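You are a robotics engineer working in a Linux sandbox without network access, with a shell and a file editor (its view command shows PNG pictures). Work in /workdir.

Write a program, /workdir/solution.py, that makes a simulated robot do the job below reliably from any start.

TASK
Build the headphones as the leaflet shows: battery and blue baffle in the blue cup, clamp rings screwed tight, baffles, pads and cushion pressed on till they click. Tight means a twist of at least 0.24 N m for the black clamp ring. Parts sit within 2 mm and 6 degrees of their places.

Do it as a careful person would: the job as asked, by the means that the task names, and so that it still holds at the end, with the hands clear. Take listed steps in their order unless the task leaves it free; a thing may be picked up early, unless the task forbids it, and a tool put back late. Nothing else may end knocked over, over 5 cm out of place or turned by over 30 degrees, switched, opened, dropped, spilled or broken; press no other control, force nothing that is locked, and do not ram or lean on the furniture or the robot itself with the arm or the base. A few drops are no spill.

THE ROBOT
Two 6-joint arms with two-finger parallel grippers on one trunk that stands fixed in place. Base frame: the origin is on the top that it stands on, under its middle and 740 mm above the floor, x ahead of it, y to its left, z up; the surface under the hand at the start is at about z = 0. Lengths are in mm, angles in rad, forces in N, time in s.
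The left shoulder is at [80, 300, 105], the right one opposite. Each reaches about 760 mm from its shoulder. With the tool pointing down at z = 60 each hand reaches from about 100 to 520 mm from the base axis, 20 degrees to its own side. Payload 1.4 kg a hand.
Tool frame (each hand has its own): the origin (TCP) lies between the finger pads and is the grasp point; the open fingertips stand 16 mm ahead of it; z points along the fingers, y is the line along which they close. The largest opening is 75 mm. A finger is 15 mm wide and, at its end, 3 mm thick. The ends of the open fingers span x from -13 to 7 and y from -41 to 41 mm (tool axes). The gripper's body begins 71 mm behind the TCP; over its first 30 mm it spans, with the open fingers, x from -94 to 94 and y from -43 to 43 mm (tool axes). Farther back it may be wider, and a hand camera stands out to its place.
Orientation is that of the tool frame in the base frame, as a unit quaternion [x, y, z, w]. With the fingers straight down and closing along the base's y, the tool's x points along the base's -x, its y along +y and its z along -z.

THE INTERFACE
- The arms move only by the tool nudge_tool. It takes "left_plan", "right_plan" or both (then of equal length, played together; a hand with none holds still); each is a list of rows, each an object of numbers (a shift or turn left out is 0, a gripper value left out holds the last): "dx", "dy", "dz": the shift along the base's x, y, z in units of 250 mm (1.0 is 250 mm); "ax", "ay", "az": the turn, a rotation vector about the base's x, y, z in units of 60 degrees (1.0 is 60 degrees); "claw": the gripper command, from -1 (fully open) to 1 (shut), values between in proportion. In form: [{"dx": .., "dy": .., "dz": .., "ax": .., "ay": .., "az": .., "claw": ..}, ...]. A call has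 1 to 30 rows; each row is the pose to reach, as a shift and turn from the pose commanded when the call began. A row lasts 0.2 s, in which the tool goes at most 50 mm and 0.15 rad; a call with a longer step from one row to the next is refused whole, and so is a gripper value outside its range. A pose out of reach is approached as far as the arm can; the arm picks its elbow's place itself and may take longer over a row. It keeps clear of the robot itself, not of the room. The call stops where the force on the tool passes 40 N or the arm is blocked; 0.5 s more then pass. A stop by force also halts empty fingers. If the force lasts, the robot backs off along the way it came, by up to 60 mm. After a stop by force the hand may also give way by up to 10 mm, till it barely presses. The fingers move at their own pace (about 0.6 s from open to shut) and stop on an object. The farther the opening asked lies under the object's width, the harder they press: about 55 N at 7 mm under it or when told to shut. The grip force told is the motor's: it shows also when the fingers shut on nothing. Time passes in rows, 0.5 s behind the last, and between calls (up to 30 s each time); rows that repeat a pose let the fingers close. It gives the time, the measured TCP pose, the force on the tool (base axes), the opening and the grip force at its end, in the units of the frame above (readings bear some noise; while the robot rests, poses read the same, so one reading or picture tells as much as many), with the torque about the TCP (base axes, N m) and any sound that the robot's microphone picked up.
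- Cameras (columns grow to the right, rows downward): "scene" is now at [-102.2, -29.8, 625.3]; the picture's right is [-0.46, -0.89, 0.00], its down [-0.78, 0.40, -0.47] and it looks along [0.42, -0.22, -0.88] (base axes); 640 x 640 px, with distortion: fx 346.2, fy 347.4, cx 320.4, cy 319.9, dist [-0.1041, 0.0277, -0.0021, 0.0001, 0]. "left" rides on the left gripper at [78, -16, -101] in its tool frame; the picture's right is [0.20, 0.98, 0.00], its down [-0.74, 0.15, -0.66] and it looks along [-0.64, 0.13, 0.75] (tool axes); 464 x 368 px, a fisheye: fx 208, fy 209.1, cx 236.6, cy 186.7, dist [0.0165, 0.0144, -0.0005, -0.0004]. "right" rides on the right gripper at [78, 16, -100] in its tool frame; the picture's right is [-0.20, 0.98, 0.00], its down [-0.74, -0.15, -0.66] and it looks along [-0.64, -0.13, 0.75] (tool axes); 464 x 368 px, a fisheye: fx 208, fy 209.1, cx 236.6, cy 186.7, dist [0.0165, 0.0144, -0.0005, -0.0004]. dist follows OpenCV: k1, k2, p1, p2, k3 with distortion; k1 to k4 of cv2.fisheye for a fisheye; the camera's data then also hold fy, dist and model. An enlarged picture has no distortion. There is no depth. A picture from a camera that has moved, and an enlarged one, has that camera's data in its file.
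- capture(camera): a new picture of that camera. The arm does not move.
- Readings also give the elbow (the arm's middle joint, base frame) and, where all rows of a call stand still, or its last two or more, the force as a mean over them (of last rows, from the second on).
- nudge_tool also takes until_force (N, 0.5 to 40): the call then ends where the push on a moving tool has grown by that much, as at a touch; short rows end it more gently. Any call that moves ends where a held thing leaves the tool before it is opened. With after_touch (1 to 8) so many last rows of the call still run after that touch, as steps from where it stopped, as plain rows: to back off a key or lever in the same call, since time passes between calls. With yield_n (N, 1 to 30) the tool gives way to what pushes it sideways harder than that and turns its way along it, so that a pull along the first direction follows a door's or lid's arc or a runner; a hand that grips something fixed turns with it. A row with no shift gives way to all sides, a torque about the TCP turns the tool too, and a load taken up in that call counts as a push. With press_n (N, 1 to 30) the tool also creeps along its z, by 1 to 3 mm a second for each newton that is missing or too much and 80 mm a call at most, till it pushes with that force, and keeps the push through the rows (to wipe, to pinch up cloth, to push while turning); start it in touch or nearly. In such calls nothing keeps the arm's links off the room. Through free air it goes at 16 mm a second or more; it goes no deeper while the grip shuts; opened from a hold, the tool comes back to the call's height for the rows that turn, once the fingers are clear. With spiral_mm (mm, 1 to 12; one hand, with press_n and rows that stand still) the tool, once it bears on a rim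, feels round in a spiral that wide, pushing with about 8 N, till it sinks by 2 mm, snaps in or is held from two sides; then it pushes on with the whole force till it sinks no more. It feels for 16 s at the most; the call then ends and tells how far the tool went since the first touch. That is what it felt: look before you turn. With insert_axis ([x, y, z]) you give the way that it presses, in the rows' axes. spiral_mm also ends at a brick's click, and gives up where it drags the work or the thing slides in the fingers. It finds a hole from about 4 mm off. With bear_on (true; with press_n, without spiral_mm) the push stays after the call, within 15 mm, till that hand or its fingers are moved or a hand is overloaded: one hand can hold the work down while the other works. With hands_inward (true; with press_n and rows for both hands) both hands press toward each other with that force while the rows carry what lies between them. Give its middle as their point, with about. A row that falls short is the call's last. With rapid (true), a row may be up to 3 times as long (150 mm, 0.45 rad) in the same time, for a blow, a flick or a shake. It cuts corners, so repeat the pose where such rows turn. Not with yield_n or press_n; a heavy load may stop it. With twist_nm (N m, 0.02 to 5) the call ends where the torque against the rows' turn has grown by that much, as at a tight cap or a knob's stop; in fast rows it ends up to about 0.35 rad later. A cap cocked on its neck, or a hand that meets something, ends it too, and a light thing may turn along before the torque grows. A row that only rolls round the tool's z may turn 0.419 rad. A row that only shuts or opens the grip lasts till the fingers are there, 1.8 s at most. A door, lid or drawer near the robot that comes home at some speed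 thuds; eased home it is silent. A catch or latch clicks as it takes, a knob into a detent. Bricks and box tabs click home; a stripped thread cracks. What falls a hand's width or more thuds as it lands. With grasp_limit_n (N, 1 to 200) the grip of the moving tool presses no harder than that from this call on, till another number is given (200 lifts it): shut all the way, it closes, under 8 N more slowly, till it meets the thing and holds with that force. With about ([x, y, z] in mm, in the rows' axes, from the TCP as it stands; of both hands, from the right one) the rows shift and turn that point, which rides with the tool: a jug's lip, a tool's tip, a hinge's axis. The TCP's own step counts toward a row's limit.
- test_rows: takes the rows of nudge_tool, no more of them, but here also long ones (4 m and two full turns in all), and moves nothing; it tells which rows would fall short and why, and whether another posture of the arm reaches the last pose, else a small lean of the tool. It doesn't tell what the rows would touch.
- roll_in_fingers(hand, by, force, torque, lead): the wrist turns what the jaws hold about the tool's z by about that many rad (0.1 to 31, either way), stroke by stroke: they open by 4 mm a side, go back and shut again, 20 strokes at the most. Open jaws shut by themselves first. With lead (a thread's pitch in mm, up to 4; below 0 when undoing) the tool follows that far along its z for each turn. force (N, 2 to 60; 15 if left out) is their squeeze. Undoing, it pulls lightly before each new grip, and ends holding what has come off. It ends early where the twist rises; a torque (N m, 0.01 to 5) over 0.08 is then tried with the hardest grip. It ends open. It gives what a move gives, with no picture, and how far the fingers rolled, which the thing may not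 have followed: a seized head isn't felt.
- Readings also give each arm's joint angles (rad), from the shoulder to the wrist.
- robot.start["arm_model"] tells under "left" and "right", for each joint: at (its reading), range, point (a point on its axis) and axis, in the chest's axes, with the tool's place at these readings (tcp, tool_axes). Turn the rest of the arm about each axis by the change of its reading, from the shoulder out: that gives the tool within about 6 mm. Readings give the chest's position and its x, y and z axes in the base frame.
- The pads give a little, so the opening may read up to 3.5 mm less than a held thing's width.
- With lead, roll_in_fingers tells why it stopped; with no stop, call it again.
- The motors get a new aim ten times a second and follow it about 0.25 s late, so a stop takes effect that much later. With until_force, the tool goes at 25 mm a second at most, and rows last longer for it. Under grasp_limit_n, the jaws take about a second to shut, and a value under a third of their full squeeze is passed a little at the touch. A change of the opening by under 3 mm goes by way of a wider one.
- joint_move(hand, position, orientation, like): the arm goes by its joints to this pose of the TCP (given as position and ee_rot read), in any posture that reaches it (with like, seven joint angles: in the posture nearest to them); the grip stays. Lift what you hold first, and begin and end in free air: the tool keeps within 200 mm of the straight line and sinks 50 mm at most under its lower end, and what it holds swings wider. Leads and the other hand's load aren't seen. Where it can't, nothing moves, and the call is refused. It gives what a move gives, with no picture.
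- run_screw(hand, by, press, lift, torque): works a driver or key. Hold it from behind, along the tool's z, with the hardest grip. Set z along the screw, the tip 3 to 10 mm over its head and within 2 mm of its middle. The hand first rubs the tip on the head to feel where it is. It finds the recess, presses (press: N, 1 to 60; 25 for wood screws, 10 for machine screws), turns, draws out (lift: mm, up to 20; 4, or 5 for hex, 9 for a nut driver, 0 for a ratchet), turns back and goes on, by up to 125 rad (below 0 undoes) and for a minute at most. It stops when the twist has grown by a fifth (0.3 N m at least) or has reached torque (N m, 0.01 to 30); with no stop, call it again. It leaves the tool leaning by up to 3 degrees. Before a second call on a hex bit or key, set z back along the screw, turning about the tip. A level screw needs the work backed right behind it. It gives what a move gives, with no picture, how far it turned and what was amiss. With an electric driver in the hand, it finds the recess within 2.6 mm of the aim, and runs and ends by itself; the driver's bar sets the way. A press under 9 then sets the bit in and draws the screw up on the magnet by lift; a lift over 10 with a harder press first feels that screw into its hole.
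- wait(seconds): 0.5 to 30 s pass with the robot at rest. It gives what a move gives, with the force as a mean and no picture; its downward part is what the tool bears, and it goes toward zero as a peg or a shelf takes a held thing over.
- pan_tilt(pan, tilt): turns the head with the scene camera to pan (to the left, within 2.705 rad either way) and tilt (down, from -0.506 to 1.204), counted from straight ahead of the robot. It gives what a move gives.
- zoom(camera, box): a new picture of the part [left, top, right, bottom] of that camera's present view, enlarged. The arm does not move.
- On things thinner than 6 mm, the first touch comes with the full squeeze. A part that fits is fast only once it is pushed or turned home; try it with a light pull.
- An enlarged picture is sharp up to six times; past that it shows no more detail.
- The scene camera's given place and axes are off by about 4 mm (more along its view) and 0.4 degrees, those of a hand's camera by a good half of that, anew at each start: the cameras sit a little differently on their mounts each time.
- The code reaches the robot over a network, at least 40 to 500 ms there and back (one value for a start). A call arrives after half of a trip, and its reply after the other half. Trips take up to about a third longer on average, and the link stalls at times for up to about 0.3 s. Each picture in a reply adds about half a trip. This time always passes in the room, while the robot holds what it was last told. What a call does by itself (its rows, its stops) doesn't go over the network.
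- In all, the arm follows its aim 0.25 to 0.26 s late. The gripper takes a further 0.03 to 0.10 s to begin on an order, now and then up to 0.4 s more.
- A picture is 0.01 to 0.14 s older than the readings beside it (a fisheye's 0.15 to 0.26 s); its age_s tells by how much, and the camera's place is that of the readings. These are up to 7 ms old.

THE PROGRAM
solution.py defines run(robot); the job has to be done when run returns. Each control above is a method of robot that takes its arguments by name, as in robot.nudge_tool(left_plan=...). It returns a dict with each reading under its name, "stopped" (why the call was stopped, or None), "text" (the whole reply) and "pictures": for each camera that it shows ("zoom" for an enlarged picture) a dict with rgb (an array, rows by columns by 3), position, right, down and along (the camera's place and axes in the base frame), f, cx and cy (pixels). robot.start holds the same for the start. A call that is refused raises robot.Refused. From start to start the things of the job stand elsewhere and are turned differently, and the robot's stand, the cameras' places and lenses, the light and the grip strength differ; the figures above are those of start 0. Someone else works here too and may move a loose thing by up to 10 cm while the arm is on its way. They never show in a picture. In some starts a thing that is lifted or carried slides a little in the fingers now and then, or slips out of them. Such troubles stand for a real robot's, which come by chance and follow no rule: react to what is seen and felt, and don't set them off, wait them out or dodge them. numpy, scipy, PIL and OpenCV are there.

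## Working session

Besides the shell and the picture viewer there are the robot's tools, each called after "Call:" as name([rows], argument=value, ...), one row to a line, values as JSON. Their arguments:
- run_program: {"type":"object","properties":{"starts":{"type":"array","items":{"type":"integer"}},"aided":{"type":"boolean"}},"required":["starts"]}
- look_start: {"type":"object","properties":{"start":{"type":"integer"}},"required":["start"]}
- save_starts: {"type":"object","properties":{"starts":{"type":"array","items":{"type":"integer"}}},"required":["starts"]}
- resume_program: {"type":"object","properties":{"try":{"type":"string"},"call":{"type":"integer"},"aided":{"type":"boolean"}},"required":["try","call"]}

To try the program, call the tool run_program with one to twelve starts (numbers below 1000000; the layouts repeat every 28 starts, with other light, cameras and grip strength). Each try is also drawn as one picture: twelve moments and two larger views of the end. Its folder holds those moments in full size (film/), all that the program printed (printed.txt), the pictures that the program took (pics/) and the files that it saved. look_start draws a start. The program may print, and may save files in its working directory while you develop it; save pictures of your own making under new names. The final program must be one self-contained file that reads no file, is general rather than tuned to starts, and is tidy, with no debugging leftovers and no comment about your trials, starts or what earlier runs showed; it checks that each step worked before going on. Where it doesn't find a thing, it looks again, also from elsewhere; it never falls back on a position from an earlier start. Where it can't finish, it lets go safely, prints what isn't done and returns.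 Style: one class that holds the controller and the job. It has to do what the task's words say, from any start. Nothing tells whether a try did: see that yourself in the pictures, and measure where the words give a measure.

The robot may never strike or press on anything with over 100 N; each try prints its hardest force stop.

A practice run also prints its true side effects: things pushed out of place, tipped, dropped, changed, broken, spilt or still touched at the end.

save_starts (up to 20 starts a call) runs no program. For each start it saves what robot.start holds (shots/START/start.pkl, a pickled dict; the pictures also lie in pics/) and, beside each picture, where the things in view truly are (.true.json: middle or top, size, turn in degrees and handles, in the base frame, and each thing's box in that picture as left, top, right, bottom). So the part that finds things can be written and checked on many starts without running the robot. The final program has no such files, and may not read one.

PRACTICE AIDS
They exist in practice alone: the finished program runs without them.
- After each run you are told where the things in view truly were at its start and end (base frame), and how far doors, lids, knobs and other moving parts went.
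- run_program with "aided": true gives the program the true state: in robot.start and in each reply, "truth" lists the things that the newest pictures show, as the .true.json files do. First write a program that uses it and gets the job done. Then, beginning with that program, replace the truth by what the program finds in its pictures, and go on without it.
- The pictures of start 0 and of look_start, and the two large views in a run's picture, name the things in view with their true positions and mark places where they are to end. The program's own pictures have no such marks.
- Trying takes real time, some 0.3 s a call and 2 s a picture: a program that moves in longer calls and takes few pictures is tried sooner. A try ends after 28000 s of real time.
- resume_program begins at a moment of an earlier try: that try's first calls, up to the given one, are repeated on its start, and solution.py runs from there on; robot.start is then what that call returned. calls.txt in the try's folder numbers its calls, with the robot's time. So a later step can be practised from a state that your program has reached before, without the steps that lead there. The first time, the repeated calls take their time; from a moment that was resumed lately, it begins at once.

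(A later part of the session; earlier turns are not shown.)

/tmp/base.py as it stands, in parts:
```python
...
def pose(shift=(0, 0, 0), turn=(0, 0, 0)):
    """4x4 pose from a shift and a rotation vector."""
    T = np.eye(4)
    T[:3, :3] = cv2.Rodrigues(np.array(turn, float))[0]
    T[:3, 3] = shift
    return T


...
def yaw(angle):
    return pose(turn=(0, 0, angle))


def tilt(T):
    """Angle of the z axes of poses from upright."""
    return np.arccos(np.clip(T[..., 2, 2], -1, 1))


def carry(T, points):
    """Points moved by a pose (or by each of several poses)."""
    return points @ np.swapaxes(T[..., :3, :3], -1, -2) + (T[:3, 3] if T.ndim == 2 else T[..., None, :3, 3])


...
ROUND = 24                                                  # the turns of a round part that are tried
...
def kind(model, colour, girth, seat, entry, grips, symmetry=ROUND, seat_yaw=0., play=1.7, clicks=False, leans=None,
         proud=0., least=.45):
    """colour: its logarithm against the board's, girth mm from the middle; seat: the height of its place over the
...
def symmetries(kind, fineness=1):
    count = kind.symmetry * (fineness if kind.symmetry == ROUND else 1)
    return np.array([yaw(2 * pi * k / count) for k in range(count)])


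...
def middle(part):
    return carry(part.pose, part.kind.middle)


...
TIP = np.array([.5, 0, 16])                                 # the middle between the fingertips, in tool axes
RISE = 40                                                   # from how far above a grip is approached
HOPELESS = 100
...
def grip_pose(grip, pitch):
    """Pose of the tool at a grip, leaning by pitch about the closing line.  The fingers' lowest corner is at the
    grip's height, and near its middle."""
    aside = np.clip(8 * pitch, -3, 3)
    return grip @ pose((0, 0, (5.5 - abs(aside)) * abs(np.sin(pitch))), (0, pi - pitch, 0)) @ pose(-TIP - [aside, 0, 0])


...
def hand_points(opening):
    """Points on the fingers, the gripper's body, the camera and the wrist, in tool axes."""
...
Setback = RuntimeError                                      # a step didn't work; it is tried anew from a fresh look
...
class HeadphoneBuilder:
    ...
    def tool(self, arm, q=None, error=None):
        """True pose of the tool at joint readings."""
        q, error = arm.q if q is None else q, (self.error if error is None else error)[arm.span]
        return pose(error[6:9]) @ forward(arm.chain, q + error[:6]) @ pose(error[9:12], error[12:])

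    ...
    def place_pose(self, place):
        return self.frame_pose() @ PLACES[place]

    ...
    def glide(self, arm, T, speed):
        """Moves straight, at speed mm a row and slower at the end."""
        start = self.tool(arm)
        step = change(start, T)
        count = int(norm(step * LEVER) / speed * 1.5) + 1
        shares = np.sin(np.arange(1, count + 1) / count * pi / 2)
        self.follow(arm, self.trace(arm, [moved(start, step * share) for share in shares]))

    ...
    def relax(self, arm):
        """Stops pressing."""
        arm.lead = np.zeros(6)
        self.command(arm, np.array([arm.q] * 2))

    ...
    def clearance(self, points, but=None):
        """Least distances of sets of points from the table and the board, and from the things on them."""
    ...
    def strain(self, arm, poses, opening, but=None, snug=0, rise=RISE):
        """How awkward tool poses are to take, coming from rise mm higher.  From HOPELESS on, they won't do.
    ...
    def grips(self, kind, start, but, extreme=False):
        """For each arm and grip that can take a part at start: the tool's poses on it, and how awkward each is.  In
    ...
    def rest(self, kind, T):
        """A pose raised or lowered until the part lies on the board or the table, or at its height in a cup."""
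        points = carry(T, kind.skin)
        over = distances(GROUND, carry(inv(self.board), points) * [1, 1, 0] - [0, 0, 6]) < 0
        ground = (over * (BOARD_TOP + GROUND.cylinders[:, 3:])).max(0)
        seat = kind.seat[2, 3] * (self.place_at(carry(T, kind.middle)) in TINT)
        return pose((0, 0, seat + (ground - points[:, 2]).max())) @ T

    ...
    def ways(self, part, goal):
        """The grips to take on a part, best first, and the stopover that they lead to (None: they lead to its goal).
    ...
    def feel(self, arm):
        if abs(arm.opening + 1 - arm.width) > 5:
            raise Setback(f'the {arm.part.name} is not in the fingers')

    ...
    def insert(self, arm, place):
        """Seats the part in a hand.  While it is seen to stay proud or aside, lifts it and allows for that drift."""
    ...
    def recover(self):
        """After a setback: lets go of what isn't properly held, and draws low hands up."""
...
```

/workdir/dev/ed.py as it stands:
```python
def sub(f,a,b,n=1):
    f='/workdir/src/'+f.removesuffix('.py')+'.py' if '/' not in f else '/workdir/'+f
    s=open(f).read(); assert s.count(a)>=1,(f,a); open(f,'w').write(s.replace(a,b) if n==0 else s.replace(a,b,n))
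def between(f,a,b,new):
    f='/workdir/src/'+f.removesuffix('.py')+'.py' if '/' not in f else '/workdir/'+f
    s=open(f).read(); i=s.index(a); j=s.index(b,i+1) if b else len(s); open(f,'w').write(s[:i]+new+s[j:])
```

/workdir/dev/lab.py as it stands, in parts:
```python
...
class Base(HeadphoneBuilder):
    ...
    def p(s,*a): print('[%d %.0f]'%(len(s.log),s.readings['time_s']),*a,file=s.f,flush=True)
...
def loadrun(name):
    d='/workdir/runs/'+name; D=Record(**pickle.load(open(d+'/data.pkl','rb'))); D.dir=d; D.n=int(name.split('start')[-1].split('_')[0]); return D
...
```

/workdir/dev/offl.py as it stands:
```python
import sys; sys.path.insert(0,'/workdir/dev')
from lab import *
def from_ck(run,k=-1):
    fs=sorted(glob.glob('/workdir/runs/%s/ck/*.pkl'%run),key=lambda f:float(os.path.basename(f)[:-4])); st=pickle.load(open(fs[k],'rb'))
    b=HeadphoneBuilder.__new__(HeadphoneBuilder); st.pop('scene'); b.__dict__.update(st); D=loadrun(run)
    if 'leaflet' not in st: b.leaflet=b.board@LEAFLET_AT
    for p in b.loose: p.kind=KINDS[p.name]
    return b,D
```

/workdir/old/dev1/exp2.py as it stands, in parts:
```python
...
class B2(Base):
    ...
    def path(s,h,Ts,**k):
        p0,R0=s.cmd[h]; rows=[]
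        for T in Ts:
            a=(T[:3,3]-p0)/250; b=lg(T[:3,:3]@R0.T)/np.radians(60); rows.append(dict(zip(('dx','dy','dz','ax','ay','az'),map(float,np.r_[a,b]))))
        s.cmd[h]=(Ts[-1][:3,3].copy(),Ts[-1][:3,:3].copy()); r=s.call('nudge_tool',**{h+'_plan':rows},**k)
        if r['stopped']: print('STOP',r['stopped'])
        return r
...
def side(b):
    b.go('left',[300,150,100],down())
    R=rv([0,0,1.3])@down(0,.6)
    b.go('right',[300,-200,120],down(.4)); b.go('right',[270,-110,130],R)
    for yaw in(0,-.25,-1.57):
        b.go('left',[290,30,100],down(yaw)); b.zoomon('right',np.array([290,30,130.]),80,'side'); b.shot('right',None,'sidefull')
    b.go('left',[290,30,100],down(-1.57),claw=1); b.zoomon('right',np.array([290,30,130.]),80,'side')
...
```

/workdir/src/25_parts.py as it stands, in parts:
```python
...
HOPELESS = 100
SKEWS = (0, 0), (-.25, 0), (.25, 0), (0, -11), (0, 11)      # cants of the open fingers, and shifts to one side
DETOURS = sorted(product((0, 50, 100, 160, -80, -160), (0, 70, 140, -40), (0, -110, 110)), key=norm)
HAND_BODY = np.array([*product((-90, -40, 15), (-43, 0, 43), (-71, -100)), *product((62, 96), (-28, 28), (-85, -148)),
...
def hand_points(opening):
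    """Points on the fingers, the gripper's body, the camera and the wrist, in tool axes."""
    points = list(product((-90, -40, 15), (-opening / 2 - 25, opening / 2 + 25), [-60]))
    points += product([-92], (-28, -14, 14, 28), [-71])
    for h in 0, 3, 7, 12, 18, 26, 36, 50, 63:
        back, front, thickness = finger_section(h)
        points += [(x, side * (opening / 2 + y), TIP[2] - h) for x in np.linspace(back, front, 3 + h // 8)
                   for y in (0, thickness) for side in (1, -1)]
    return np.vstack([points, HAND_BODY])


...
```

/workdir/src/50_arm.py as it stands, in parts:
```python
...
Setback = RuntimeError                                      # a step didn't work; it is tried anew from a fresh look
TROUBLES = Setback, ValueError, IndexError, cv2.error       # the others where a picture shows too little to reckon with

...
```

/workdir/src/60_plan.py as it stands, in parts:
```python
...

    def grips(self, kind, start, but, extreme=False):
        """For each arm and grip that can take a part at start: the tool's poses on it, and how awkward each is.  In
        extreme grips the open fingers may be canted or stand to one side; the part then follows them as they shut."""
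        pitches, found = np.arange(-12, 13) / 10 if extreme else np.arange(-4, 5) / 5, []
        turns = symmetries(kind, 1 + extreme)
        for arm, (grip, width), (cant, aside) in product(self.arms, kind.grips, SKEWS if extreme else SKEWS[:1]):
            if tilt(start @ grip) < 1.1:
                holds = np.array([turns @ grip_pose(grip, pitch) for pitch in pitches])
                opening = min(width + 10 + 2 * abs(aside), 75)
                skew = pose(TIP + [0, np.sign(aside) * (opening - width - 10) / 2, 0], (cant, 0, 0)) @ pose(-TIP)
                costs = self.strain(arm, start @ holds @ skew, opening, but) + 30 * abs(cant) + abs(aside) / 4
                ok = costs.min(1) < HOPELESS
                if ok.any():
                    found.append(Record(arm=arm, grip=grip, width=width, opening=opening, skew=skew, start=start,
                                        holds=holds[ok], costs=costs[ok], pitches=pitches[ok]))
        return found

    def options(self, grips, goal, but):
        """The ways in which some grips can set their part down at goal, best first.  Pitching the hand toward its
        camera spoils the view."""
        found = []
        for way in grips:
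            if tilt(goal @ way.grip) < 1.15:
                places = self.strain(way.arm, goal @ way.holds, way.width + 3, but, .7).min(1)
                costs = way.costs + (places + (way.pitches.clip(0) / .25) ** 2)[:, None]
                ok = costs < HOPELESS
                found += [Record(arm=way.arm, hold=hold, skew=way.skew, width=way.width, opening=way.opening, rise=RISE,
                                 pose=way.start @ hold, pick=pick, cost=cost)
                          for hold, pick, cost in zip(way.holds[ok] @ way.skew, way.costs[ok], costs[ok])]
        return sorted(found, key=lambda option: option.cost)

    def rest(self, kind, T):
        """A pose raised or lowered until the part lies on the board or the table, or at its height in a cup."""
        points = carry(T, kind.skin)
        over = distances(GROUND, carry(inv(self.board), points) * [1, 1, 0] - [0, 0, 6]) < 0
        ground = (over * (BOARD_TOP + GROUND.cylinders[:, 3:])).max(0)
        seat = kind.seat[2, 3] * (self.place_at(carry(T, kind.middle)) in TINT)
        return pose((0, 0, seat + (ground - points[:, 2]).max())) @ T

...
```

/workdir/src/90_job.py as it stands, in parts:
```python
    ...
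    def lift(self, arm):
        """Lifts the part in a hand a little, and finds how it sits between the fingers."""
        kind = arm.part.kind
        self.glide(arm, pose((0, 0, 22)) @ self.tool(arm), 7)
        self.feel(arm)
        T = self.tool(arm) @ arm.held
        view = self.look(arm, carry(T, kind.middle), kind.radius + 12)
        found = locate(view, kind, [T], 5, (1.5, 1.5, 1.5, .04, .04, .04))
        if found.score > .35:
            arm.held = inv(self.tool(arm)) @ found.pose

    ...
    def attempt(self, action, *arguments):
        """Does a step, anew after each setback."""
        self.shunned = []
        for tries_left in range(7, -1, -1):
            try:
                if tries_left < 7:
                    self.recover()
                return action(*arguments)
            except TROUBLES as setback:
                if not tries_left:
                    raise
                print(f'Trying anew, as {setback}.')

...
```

View /tmp/a.png

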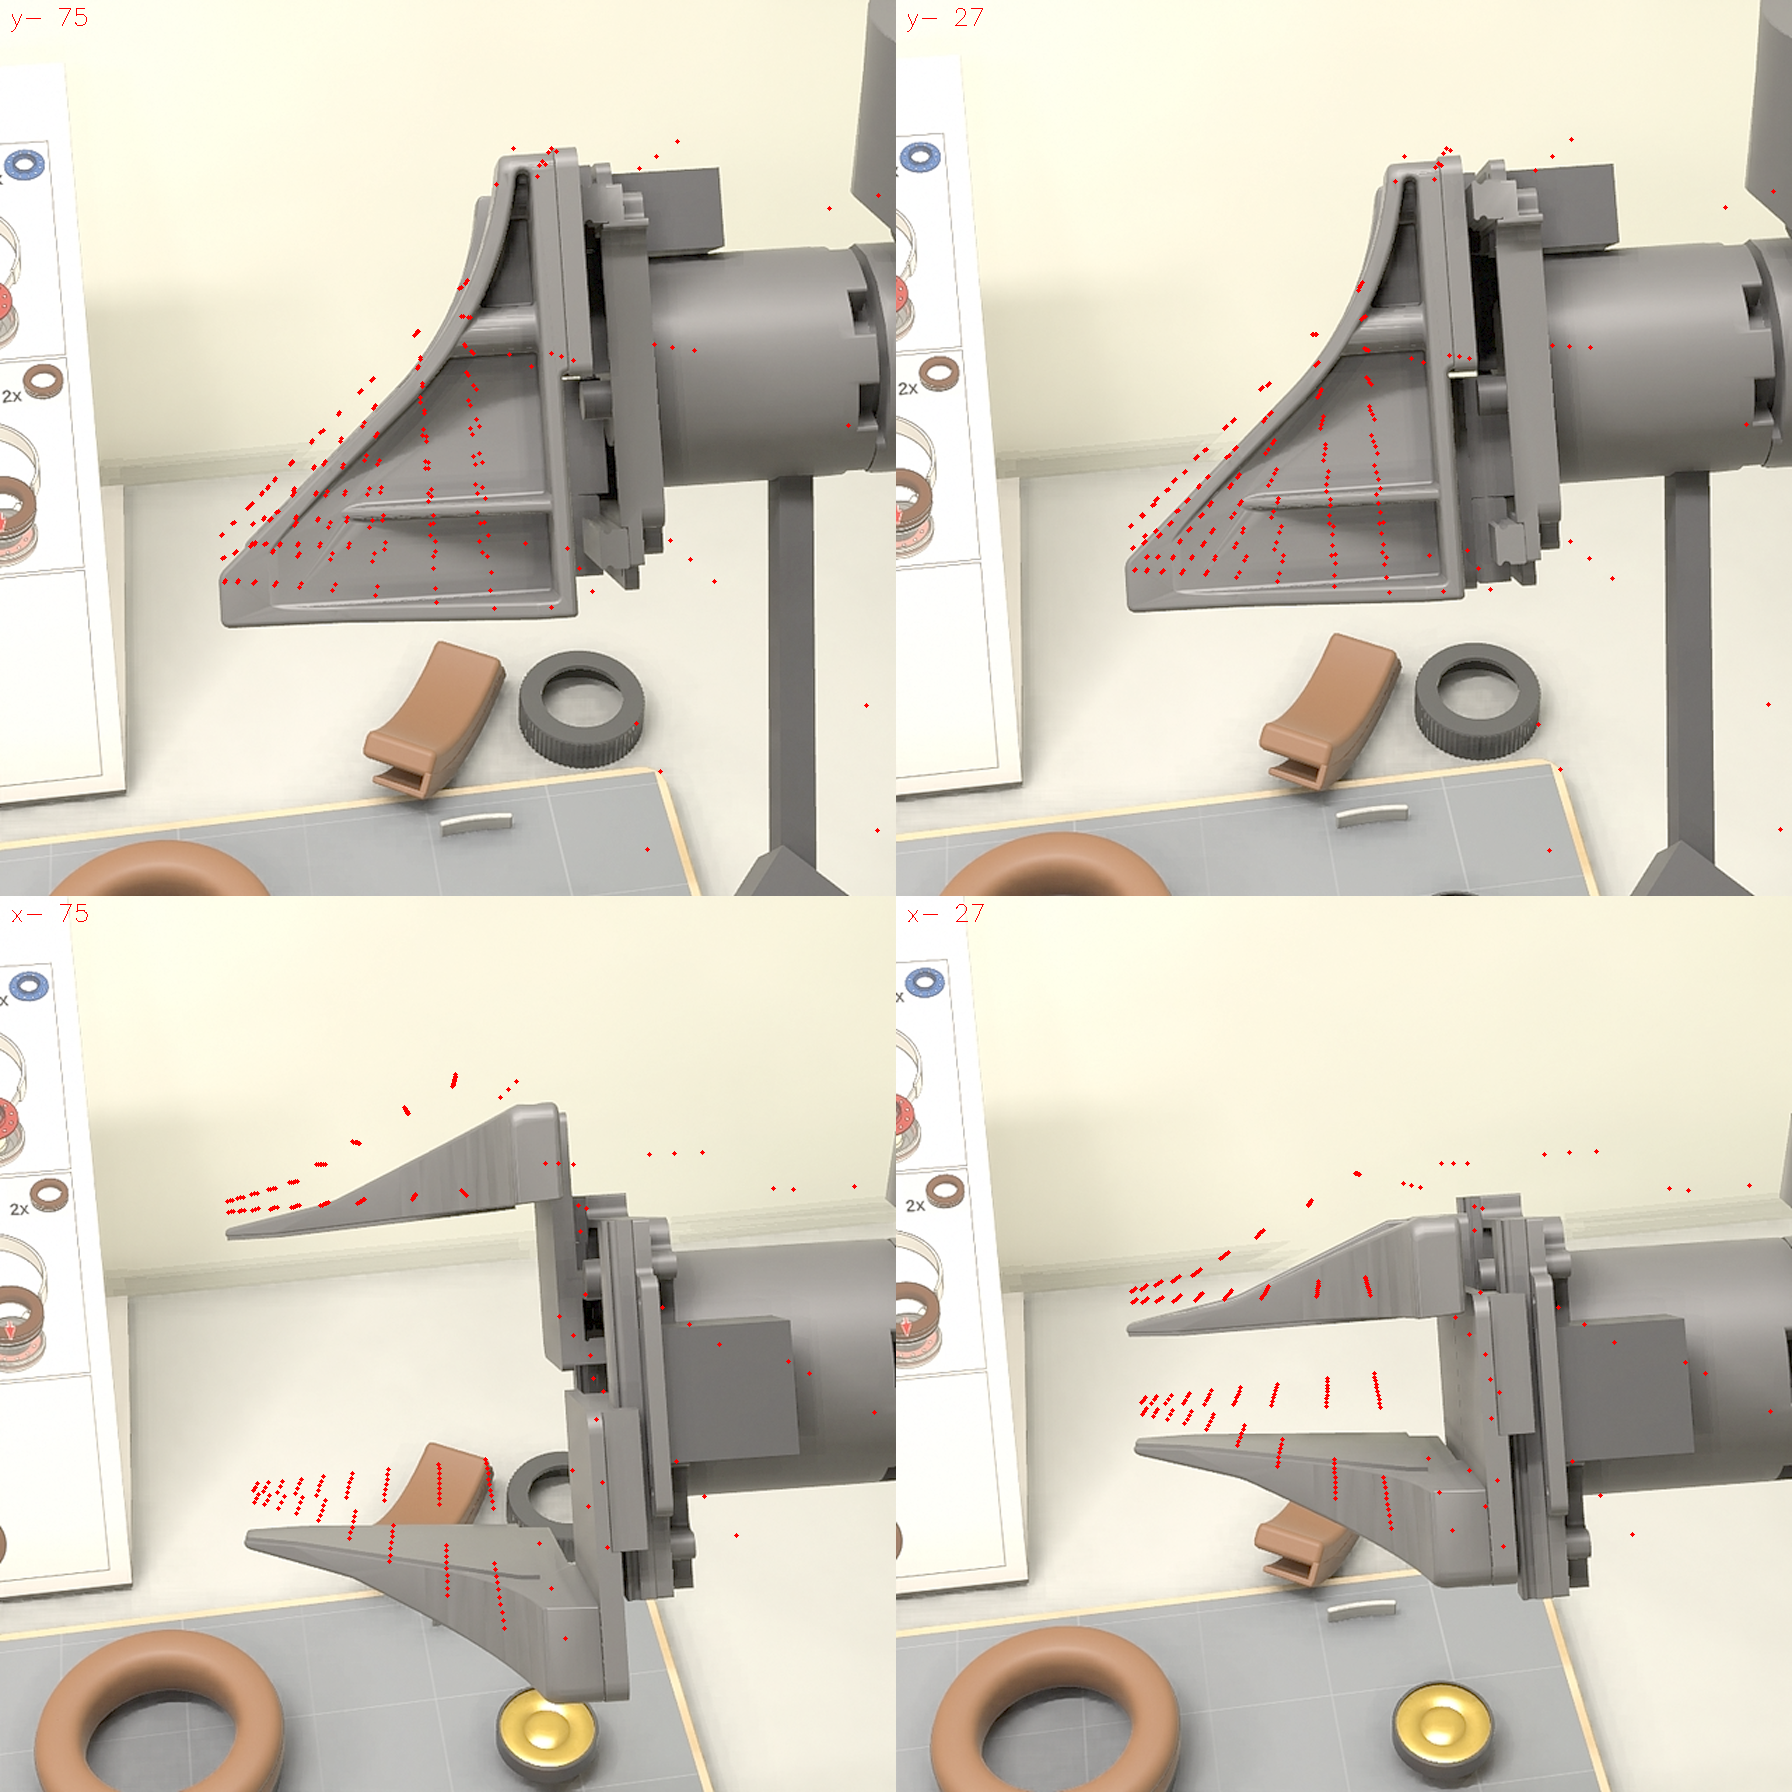

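```bash
cd /workdir; PYTHONPATH=$PYTHONPATH:dev python3 - <<'E'
from ed import sub, between
sub('25_parts','''    points = list(product((-90, -40, 15), (-opening / 2 - 25, opening / 2 + 25), [-60]))
    points += product([-92], (-28, -14, 14, 28), [-71])
    for h in 0, 3, 7, 12, 18, 26, 36, 50, 63:
''','''    heels = np.outer([1, -1], opening / 2 + np.array([0, 12, 25])).ravel()
    points = [*product((-90, -76), heels, [-53]), *product((-40, 15), heels[2::3], [-60])]
    points += product([-92], (-28, -14, 14, 28), [-71])
    for h in 0, 3, 7, 12, 18, 26, 35, 44, 53, 63:
''')
sub('25_parts','''    """Points on the fingers, the gripper's body, the camera and the wrist, in tool axes."""''','''    """Points on the fingers and their heels, the gripper's body, the camera and the wrist, in tool axes."""''')
sub('25_parts','''SKEWS = (0, 0), (-.25, 0), (.25, 0), (0, -11), (0, 11)      # cants of the open fingers, and shifts to one side
''','''# How the open fingers may stand to a part: canted, swivelled about the upright, or shifted to one side.
SKEWS = (0, 0, 0), (-.25, 0, 0), (.25, 0, 0), (0, -.3, 0), (0, .3, 0), (0, 0, -11), (0, 0, 11)
''')
between('60_plan','    def grips(self','    def rest(self','''    def grips(self, kind, start, but, extreme=False):
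        """For each arm and grip that can take a part at start: the tool's poses on it, and how awkward each is, with
        the fingers open or shut.  In extreme grips they stand askew; the part then follows them as they shut."""
        pitches, found = np.arange(-12, 13) / 10 if extreme else np.arange(-4, 5) / 5, []
        turns = symmetries(kind, 1 + extreme)
        for arm, (grip, width), (cant, swivel, aside) in product(self.arms, kind.grips, SKEWS[:None if extreme else 1]):
            if tilt(start @ grip) < 1.1 and not (swivel and kind.symmetry == ROUND):
                opening = min(width + 10 + 2 * abs(aside) + 10 * abs(swivel), 75)
                holds, takes = (np.array([turns @ grip_pose(grip @ yaw(angle), pitch) for pitch in pitches])
                                for angle in (0, swivel))
                takes = takes @ pose(TIP + [0, np.sign(aside) * (opening - width - 10) / 2, 0], (cant, 0, 0))
                takes = takes @ pose(-TIP)
                costs = self.strain(arm, start @ takes, opening, but)
                ok = costs < HOPELESS
                costs[ok] = np.maximum(costs[ok], self.strain(arm, start @ takes[ok], width + 3, but, .7))
                costs += 30 * abs(cant) + 15 * abs(swivel) + abs(aside) / 4
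                ok = costs.min(1) < HOPELESS
                if ok.any():
                    found.append(Record(arm=arm, grip=grip, width=width, opening=opening, start=start, holds=holds[ok],
                                        takes=takes[ok], costs=costs[ok], pitches=pitches[ok]))
        return found

    def options(self, grips, goal, but):
        """The ways in which some grips can set their part down at goal, best first.  Pitching the hand toward its
        camera spoils the view."""
        found = []
        for way in grips:
            if tilt(goal @ way.grip) < 1.15:
                places = self.strain(way.arm, goal @ way.holds, way.width + 3, but, .7).min(1)
                costs = way.costs + (places + (way.pitches.clip(0) / .25) ** 2)[:, None]
                ok = costs < HOPELESS
                found += [Record(arm=way.arm, hold=take, skew=inv(hold) @ take, width=way.width, opening=way.opening,
                                 rise=RISE, pose=way.start @ take, pick=pick, cost=cost)
                          for hold, take, pick, cost in zip(way.holds[ok], way.takes[ok], way.costs[ok], costs[ok])]
        return sorted(found, key=lambda option: option.cost)

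''')
sub('90_job','''        kind = arm.part.kind
        self.glide(arm, pose((0, 0, 22)) @ self.tool(arm), 7)
        self.feel(arm)
''','''        kind, start = arm.part.kind, self.tool(arm)
        self.glide(arm, pose((0, 0, 22)) @ start, 7)
        if (self.tool(arm) - start)[2, 3] < 10:
            arm.part = None
            self.relax(arm)
            self.shunned.append((arm, start))
            raise Setback('the fingers have caught on something')
        self.feel(arm)
''')
sub('90_job','''        """Does a step, anew after each setback."""
        self.shunned = []
        for tries_left in range(7, -1, -1):
            try:
                if tries_left < 7:
                    self.recover()
                return action(*arguments)
            except TROUBLES as setback:
                if not tries_left:
                    raise
''','''        """Does a step, anew after each setback.  Now and then, what was shunned gets a second chance."""
        for count in range(TRIES):
            if count % 4 == 0:
                self.shunned = []
            try:
                if count:
                    self.recover()
                return action(*arguments)
            except TROUBLES as setback:
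                if count == TRIES - 1:
                    raise
''')
sub('50_arm','''TROUBLES = Setback''','''TRIES = 12
TROUBLES = Setback''')
E
cat > /tmp/t7.py <<'E'
import sys; sys.path.insert(0,'/workdir/dev')
from offl import *
for run,i in ('047_start245',125),('047_start217',109),('047_start189',112):
    b,D=from_ck(run,1); b.shunned=[]
    m=[m for m in D.views if m['i']==i][0]; b.error=m['error']
    part=[p for p in b.loose if p.name=='module'][0]; part.pose=b.rest(part.kind,m['found'])
    t=time.time(); opts,stop=b.ways(part,b.place_pose('red')@part.kind.seat)
    print(run,middle(part),None if stop is None else stop[:3,3],len(opts),'%.0fs'%(time.time()-t))
    for o in opts[:6]:
        out=[np.round(b.clearance(carry(o.pose,hand_points(op)[hand_points(op)[:,2]<5]),part),1) for op in (o.opening,o.width)]
        print('  ',o.arm.name,'cost %.1f pick %.1f'%(o.cost,o.pick),'z',o.pose[:3,2].round(2),'y',o.pose[:3,1].round(2),o.opening,out)
E
PYTHONPATH=$PYTHONPATH:dev python3 /tmp/t7.py; grep -h " held " runs/045_*/log.txt | wc -l; python3 - <<'E'
import sys; sys.path.insert(0,'/workdir/dev')
from lab import *
R=[]
for d in sorted(glob.glob('/workdir/runs/045_*')):
    D=loadrun(os.path.basename(d))
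    for m in D.views:
        if m['fn']=='lift':
            i=m['i']; k=m['cam']+'_position'; R.append(D.log[i-2]['r'][k][2]-D.log[i-3]['r'][k][2])
print(np.sort(R).round(1)[:12],np.median(R))
E
```

```text
047_start245 [ 124.76 -363.57    4.61] [ 236.37 -335.64   12.  ] 6 20s
   right cost 11.9 pick 10.2 z [-0.27  0.4  -0.88] y [0.83 0.56 0.  ] 37.0 [array([10.7,  5. ]), array([10.7,  5. ])]
   right cost 13.4 pick 11.8 z [-0.37  0.3  -0.88] y [0.63 0.78 0.  ] 56 [array([7.4, 5. ]), array([9.9, 5. ])]
   right cost 13.5 pick 12.3 z [-0.22  0.32 -0.92] y [0.83 0.56 0.  ] 37.0 [array([12.1, 15.6]), array([12.1, 15.6])]
   right cost 15.1 pick 14.0 z [-0.45  0.04 -0.89] y [ 0.53  0.81 -0.23] 34 [array([6.8, 7. ]), array([7.9, 8.2])]
   right cost 17.6 pick 14.5 z [-0.48 -0.21 -0.85] y [-0.68  0.7   0.22] 34 [array([ 2., 20.]), array([ 3.1, 20. ])]
   right cost 17.6 pick 16.2 z [-0.43 -0.14 -0.89] y [-0.69  0.68  0.23] 34 [array([ 6.7, 20. ]), array([ 7.9, 20. ])]
047_start217 [ 127.29 -368.27    4.61] [ 240.36 -341.16   12.  ] 6 22s
   right cost 11.9 pick 10.2 z [-0.27  0.4  -0.88] y [0.83 0.56 0.  ] 37.0 [array([10.7,  5. ]), array([10.7,  4.9])]
   right cost 13.4 pick 11.7 z [-0.37  0.3  -0.88] y [0.63 0.78 0.  ] 56 [array([8.6, 5. ]), array([10.7,  5. ])]
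   right cost 13.4 pick 12.3 z [-0.22  0.32 -0.92] y [0.83 0.56 0.  ] 37.0 [array([12.1, 15.6]), array([12.1, 15.6])]
   right cost 14.9 pick 13.8 z [-0.45  0.04 -0.89] y [ 0.53  0.81 -0.23] 34 [array([6.8, 7. ]), array([7.9, 8.2])]
   right cost 17.4 pick 16.0 z [-0.43 -0.14 -0.89] y [-0.69  0.68  0.23] 34 [array([ 6.8, 20. ]), array([ 7.9, 20. ])]
   right cost 17.5 pick 14.3 z [-0.48 -0.21 -0.85] y [-0.68  0.7   0.22] 34 [array([ 2., 20.]), array([ 3.1, 20. ])]
047_start189 [ 124.86 -358.23    4.61] [ 237.1  -330.92   12.  ] 6 17s
   right cost 11.9 pick 10.2 z [-0.27  0.4  -0.88] y [ 0.83  0.56 -0.  ] 37.0 [array([10.7,  4.9]), array([10.7,  4.9])]
   right cost 13.5 pick 11.8 z [-0.37  0.3  -0.88] y [0.63 0.78 0.  ] 56 [array([8., 5.]), array([10.2,  4.9])]
   right cost 13.5 pick 12.4 z [-0.22  0.32 -0.92] y [ 0.83  0.56 -0.  ] 37.0 [array([12.1, 15.6]), array([12.1, 15.6])]
   right cost 15.1 pick 14.0 z [-0.45  0.04 -0.89] y [ 0.53  0.82 -0.23] 34 [array([6.8, 7. ]), array([7.9, 8.2])]
   right cost 17.8 pick 14.7 z [-0.48 -0.21 -0.85] y [-0.68  0.7   0.22] 34 [array([ 2., 20.]), array([ 3.1, 20. ])]
   right cost 17.9 pick 16.4 z [-0.43 -0.14 -0.89] y [-0.7   0.68  0.23] 34 [array([ 6.7, 20. ]), array([ 7.9, 20. ])]
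226
[17.5 17.6 17.7 17.8 18.  18.2 18.2 18.3 18.3 18.4 18.5 18.5] 20.65
```

```bash
cd /workdir && cat src/*.py > solution.py && wc -l src/*.py && awk 'length>120{print FILENAME": "FNR}' src/*.py; cat dev/fk; cat dev/mk; python3 -m pyflakes solution.py 2>&1 | head
```

```text
   90 src/10_math.py
   94 src/20_shape.py
  210 src/25_parts.py
  219 src/30_vision.py
   69 src/40_kin.py
  190 src/50_arm.py
  286 src/60_plan.py
  188 src/70_look.py
  131 src/80_find.py
  322 src/90_job.py
 1799 total
#!/bin/bash
# fk seed layouts...
cd /workdir/dev; export OMP_NUM_THREADS=1 OPENBLAS_NUM_THREADS=1; s=$1; shift
echo "$@" | tr ' ' '\n' | xargs -P 2 -n 1 python3 fake.py $s 2>&1 | sort -n | cut -c1-${W:-420}
#!/usr/bin/env python3
"""solution.py = src + lab logging in one file"""
import glob,re
src=''.join(open(f).read() for f in sorted(glob.glob('/workdir/src/*.py')))
core=open('/workdir/dev/core.py').read(); lab=open('/workdir/dev/lab.py').read()
draw=core[core.index('def drawv'):core.index('def loadv')]
lab=lab.replace('from core import *\n','').replace('import core\n','').replace('core.fit','fit').replace('patience=5','patience=7')
open('/workdir/solution.py','w').write("import os,sys,glob,pickle; os.environ['OMP_NUM_THREADS']=os.environ['OPENBLAS_NUM_THREADS']='1'\n"+src+'\nnp.set_printoptions(precision=2,suppress=True,linewidth=220)\n'+draw+lab+'def run(robot): lab_run(robot)\n')
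python3.13: No module named pyflakes
```

```bash
cd /workdir && diff <(cat old/src_046/*.py) solution.py
```

```text
330c330,331
< SKEWS = (0, 0), (-.25, 0), (.25, 0), (0, -11), (0, 11)      # cants of the open fingers, and shifts to one side
---
> # How the open fingers may stand to a part: canted, swivelled about the upright, or shifted to one side.
> SKEWS = (0, 0, 0), (-.25, 0, 0), (.25, 0, 0), (0, -.3, 0), (0, .3, 0), (0, 0, -11), (0, 0, 11)
373,374c374,376
<     """Points on the fingers, the gripper's body, the camera and the wrist, in tool axes."""
<     points = list(product((-90, -40, 15), (-opening / 2 - 25, opening / 2 + 25), [-60]))
---
>     """Points on the fingers and their heels, the gripper's body, the camera and the wrist, in tool axes."""
>     heels = np.outer([1, -1], opening / 2 + np.array([0, 12, 25])).ravel()
>     points = [*product((-90, -76), heels, [-53]), *product((-40, 15), heels[2::3], [-60])]
376c378
<     for h in 0, 3, 7, 12, 18, 26, 36, 50, 63:
---
>     for h in 0, 3, 7, 12, 18, 26, 35, 44, 53, 63:
683a686
> TRIES = 12
688a692
> PLAIN = 1.45                                                # the merit (of outline and colour) of a part plainly seen
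957,958c961,962
<         """For each arm and grip that can take a part at start: the tool's poses on it, and how awkward each is.  In
<         extreme grips the open fingers may be canted or stand to one side; the part then follows them as they shut."""
---
>         """For each arm and grip that can take a part at start: the tool's poses on it, and how awkward each is, with
>         the fingers open or shut.  In extreme grips they stand askew; the part then follows them as they shut."""
961,966c965,975
<         for arm, (grip, width), (cant, aside) in product(self.arms, kind.grips, SKEWS if extreme else SKEWS[:1]):
<             if tilt(start @ grip) < 1.1:
<                 holds = np.array([turns @ grip_pose(grip, pitch) for pitch in pitches])
<                 opening = min(width + 10 + 2 * abs(aside), 75)
<                 skew = pose(TIP + [0, np.sign(aside) * (opening - width - 10) / 2, 0], (cant, 0, 0)) @ pose(-TIP)
<                 costs = self.strain(arm, start @ holds @ skew, opening, but) + 30 * abs(cant) + abs(aside) / 4
---
>         for arm, (grip, width), (cant, swivel, aside) in product(self.arms, kind.grips, SKEWS[:None if extreme else 1]):
>             if tilt(start @ grip) < 1.1 and not (swivel and kind.symmetry == ROUND):
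>                 opening = min(width + 10 + 2 * abs(aside) + 10 * abs(swivel), 75)
>                 holds, takes = (np.array([turns @ grip_pose(grip @ yaw(angle), pitch) for pitch in pitches])
>                                 for angle in (0, swivel))
>                 takes = takes @ pose(TIP + [0, np.sign(aside) * (opening - width - 10) / 2, 0], (cant, 0, 0))
>                 takes = takes @ pose(-TIP)
>                 costs = self.strain(arm, start @ takes, opening, but)
>                 ok = costs < HOPELESS
>                 costs[ok] = np.maximum(costs[ok], self.strain(arm, start @ takes[ok], width + 3, but, .7))
>                 costs += 30 * abs(cant) + 15 * abs(swivel) + abs(aside) / 4
969,970c978,979
<                     found.append(Record(arm=arm, grip=grip, width=width, opening=opening, skew=skew, start=start,
<                                         holds=holds[ok], costs=costs[ok], pitches=pitches[ok]))
---
>                     found.append(Record(arm=arm, grip=grip, width=width, opening=opening, start=start, holds=holds[ok],
>                                         takes=takes[ok], costs=costs[ok], pitches=pitches[ok]))
982,984c991,993
<                 found += [Record(arm=way.arm, hold=hold, skew=way.skew, width=way.width, opening=way.opening, rise=RISE,
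<                                  pose=way.start @ hold, pick=pick, cost=cost)
<                           for hold, pick, cost in zip(way.holds[ok] @ way.skew, way.costs[ok], costs[ok])]
---
>                 found += [Record(arm=way.arm, hold=take, skew=inv(hold) @ take, width=way.width, opening=way.opening,
>                                  rise=RISE, pose=way.start @ take, pick=pick, cost=cost)
>                           for hold, take, pick, cost in zip(way.holds[ok], way.takes[ok], way.costs[ok], costs[ok])]
1413,1414c1422,1424
<     def missing(self, name):
<         return sum(step[0] == name for step in self.steps) - sum(part.name == name for part in self.loose)
---
>     def missing(self, name, merit=0):
>         found = sum(part.name == name and part.merit >= merit for part in self.loose)
>         return sum(step[0] == name for step in self.steps) - found
1435c1445
<                 if any(norm(middle(part) - point) < part.kind.slim + 8 and part.merit > 1.45 for part in self.loose):
---
>                 if any(norm(middle(part) - point) < part.kind.slim + 8 and part.merit > PLAIN for part in self.loose):
1447,1448c1457,1458
<         """Looks for the parts: from the head, then with the hands where the head can't see and, if one of the
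<         wanted kind is still missing, everywhere."""
---
>         """Looks for the parts: from the head, then with the hands where the head can't see and, till those of the
>         wanted kind are plainly seen, everywhere."""
1455c1465
<         for todo, names in (unseen, list(KINDS)), (np.ones(len(points), bool), [wanted]):
---
>         for todo, names, merit in (unseen, list(KINDS), 0), (np.ones(len(points), bool), [wanted], PLAIN):
1457c1467
<             while todo.sum() > 150 and any(self.missing(name) > 0 for name in names):
---
>             while todo.sum() > 150 and any(self.missing(name, merit) > 0 for name in names):
1517,1518c1527,1533
<         kind = arm.part.kind
<         self.glide(arm, pose((0, 0, 22)) @ self.tool(arm), 7)
---
>         kind, start = arm.part.kind, self.tool(arm)
>         self.glide(arm, pose((0, 0, 22)) @ start, 7)
>         if (self.tool(arm) - start)[2, 3] < 10:
>             arm.part = None
>             self.relax(arm)
>             self.shunned.append((arm, start))
>             raise Setback('the fingers have caught on something')
1680c1695,1696
<                 path = self.trace(arm, [moved(poses[0], change(poses[0], poses[1]) * .4 * k) for k in range(1, 21)])
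---
>                 turns = np.outer(np.linspace(.35, .65, 20).cumsum(), change(poses[0], poses[1]))
>                 path = self.trace(arm, [moved(poses[0], turn) for turn in turns])
1726,1728c1742,1745
<         """Does a step, anew after each setback."""
<         self.shunned = []
<         for tries_left in range(7, -1, -1):
---
>         """Does a step, anew after each setback.  Now and then, what was shunned gets a second chance."""
>         for count in range(TRIES):
>             if count % 4 == 0:
>                 self.shunned = []
1730c1747
<                 if tries_left < 7:
---
>                 if count:
1734c1751
<                 if not tries_left:
---
>                 if count == TRIES - 1:
```

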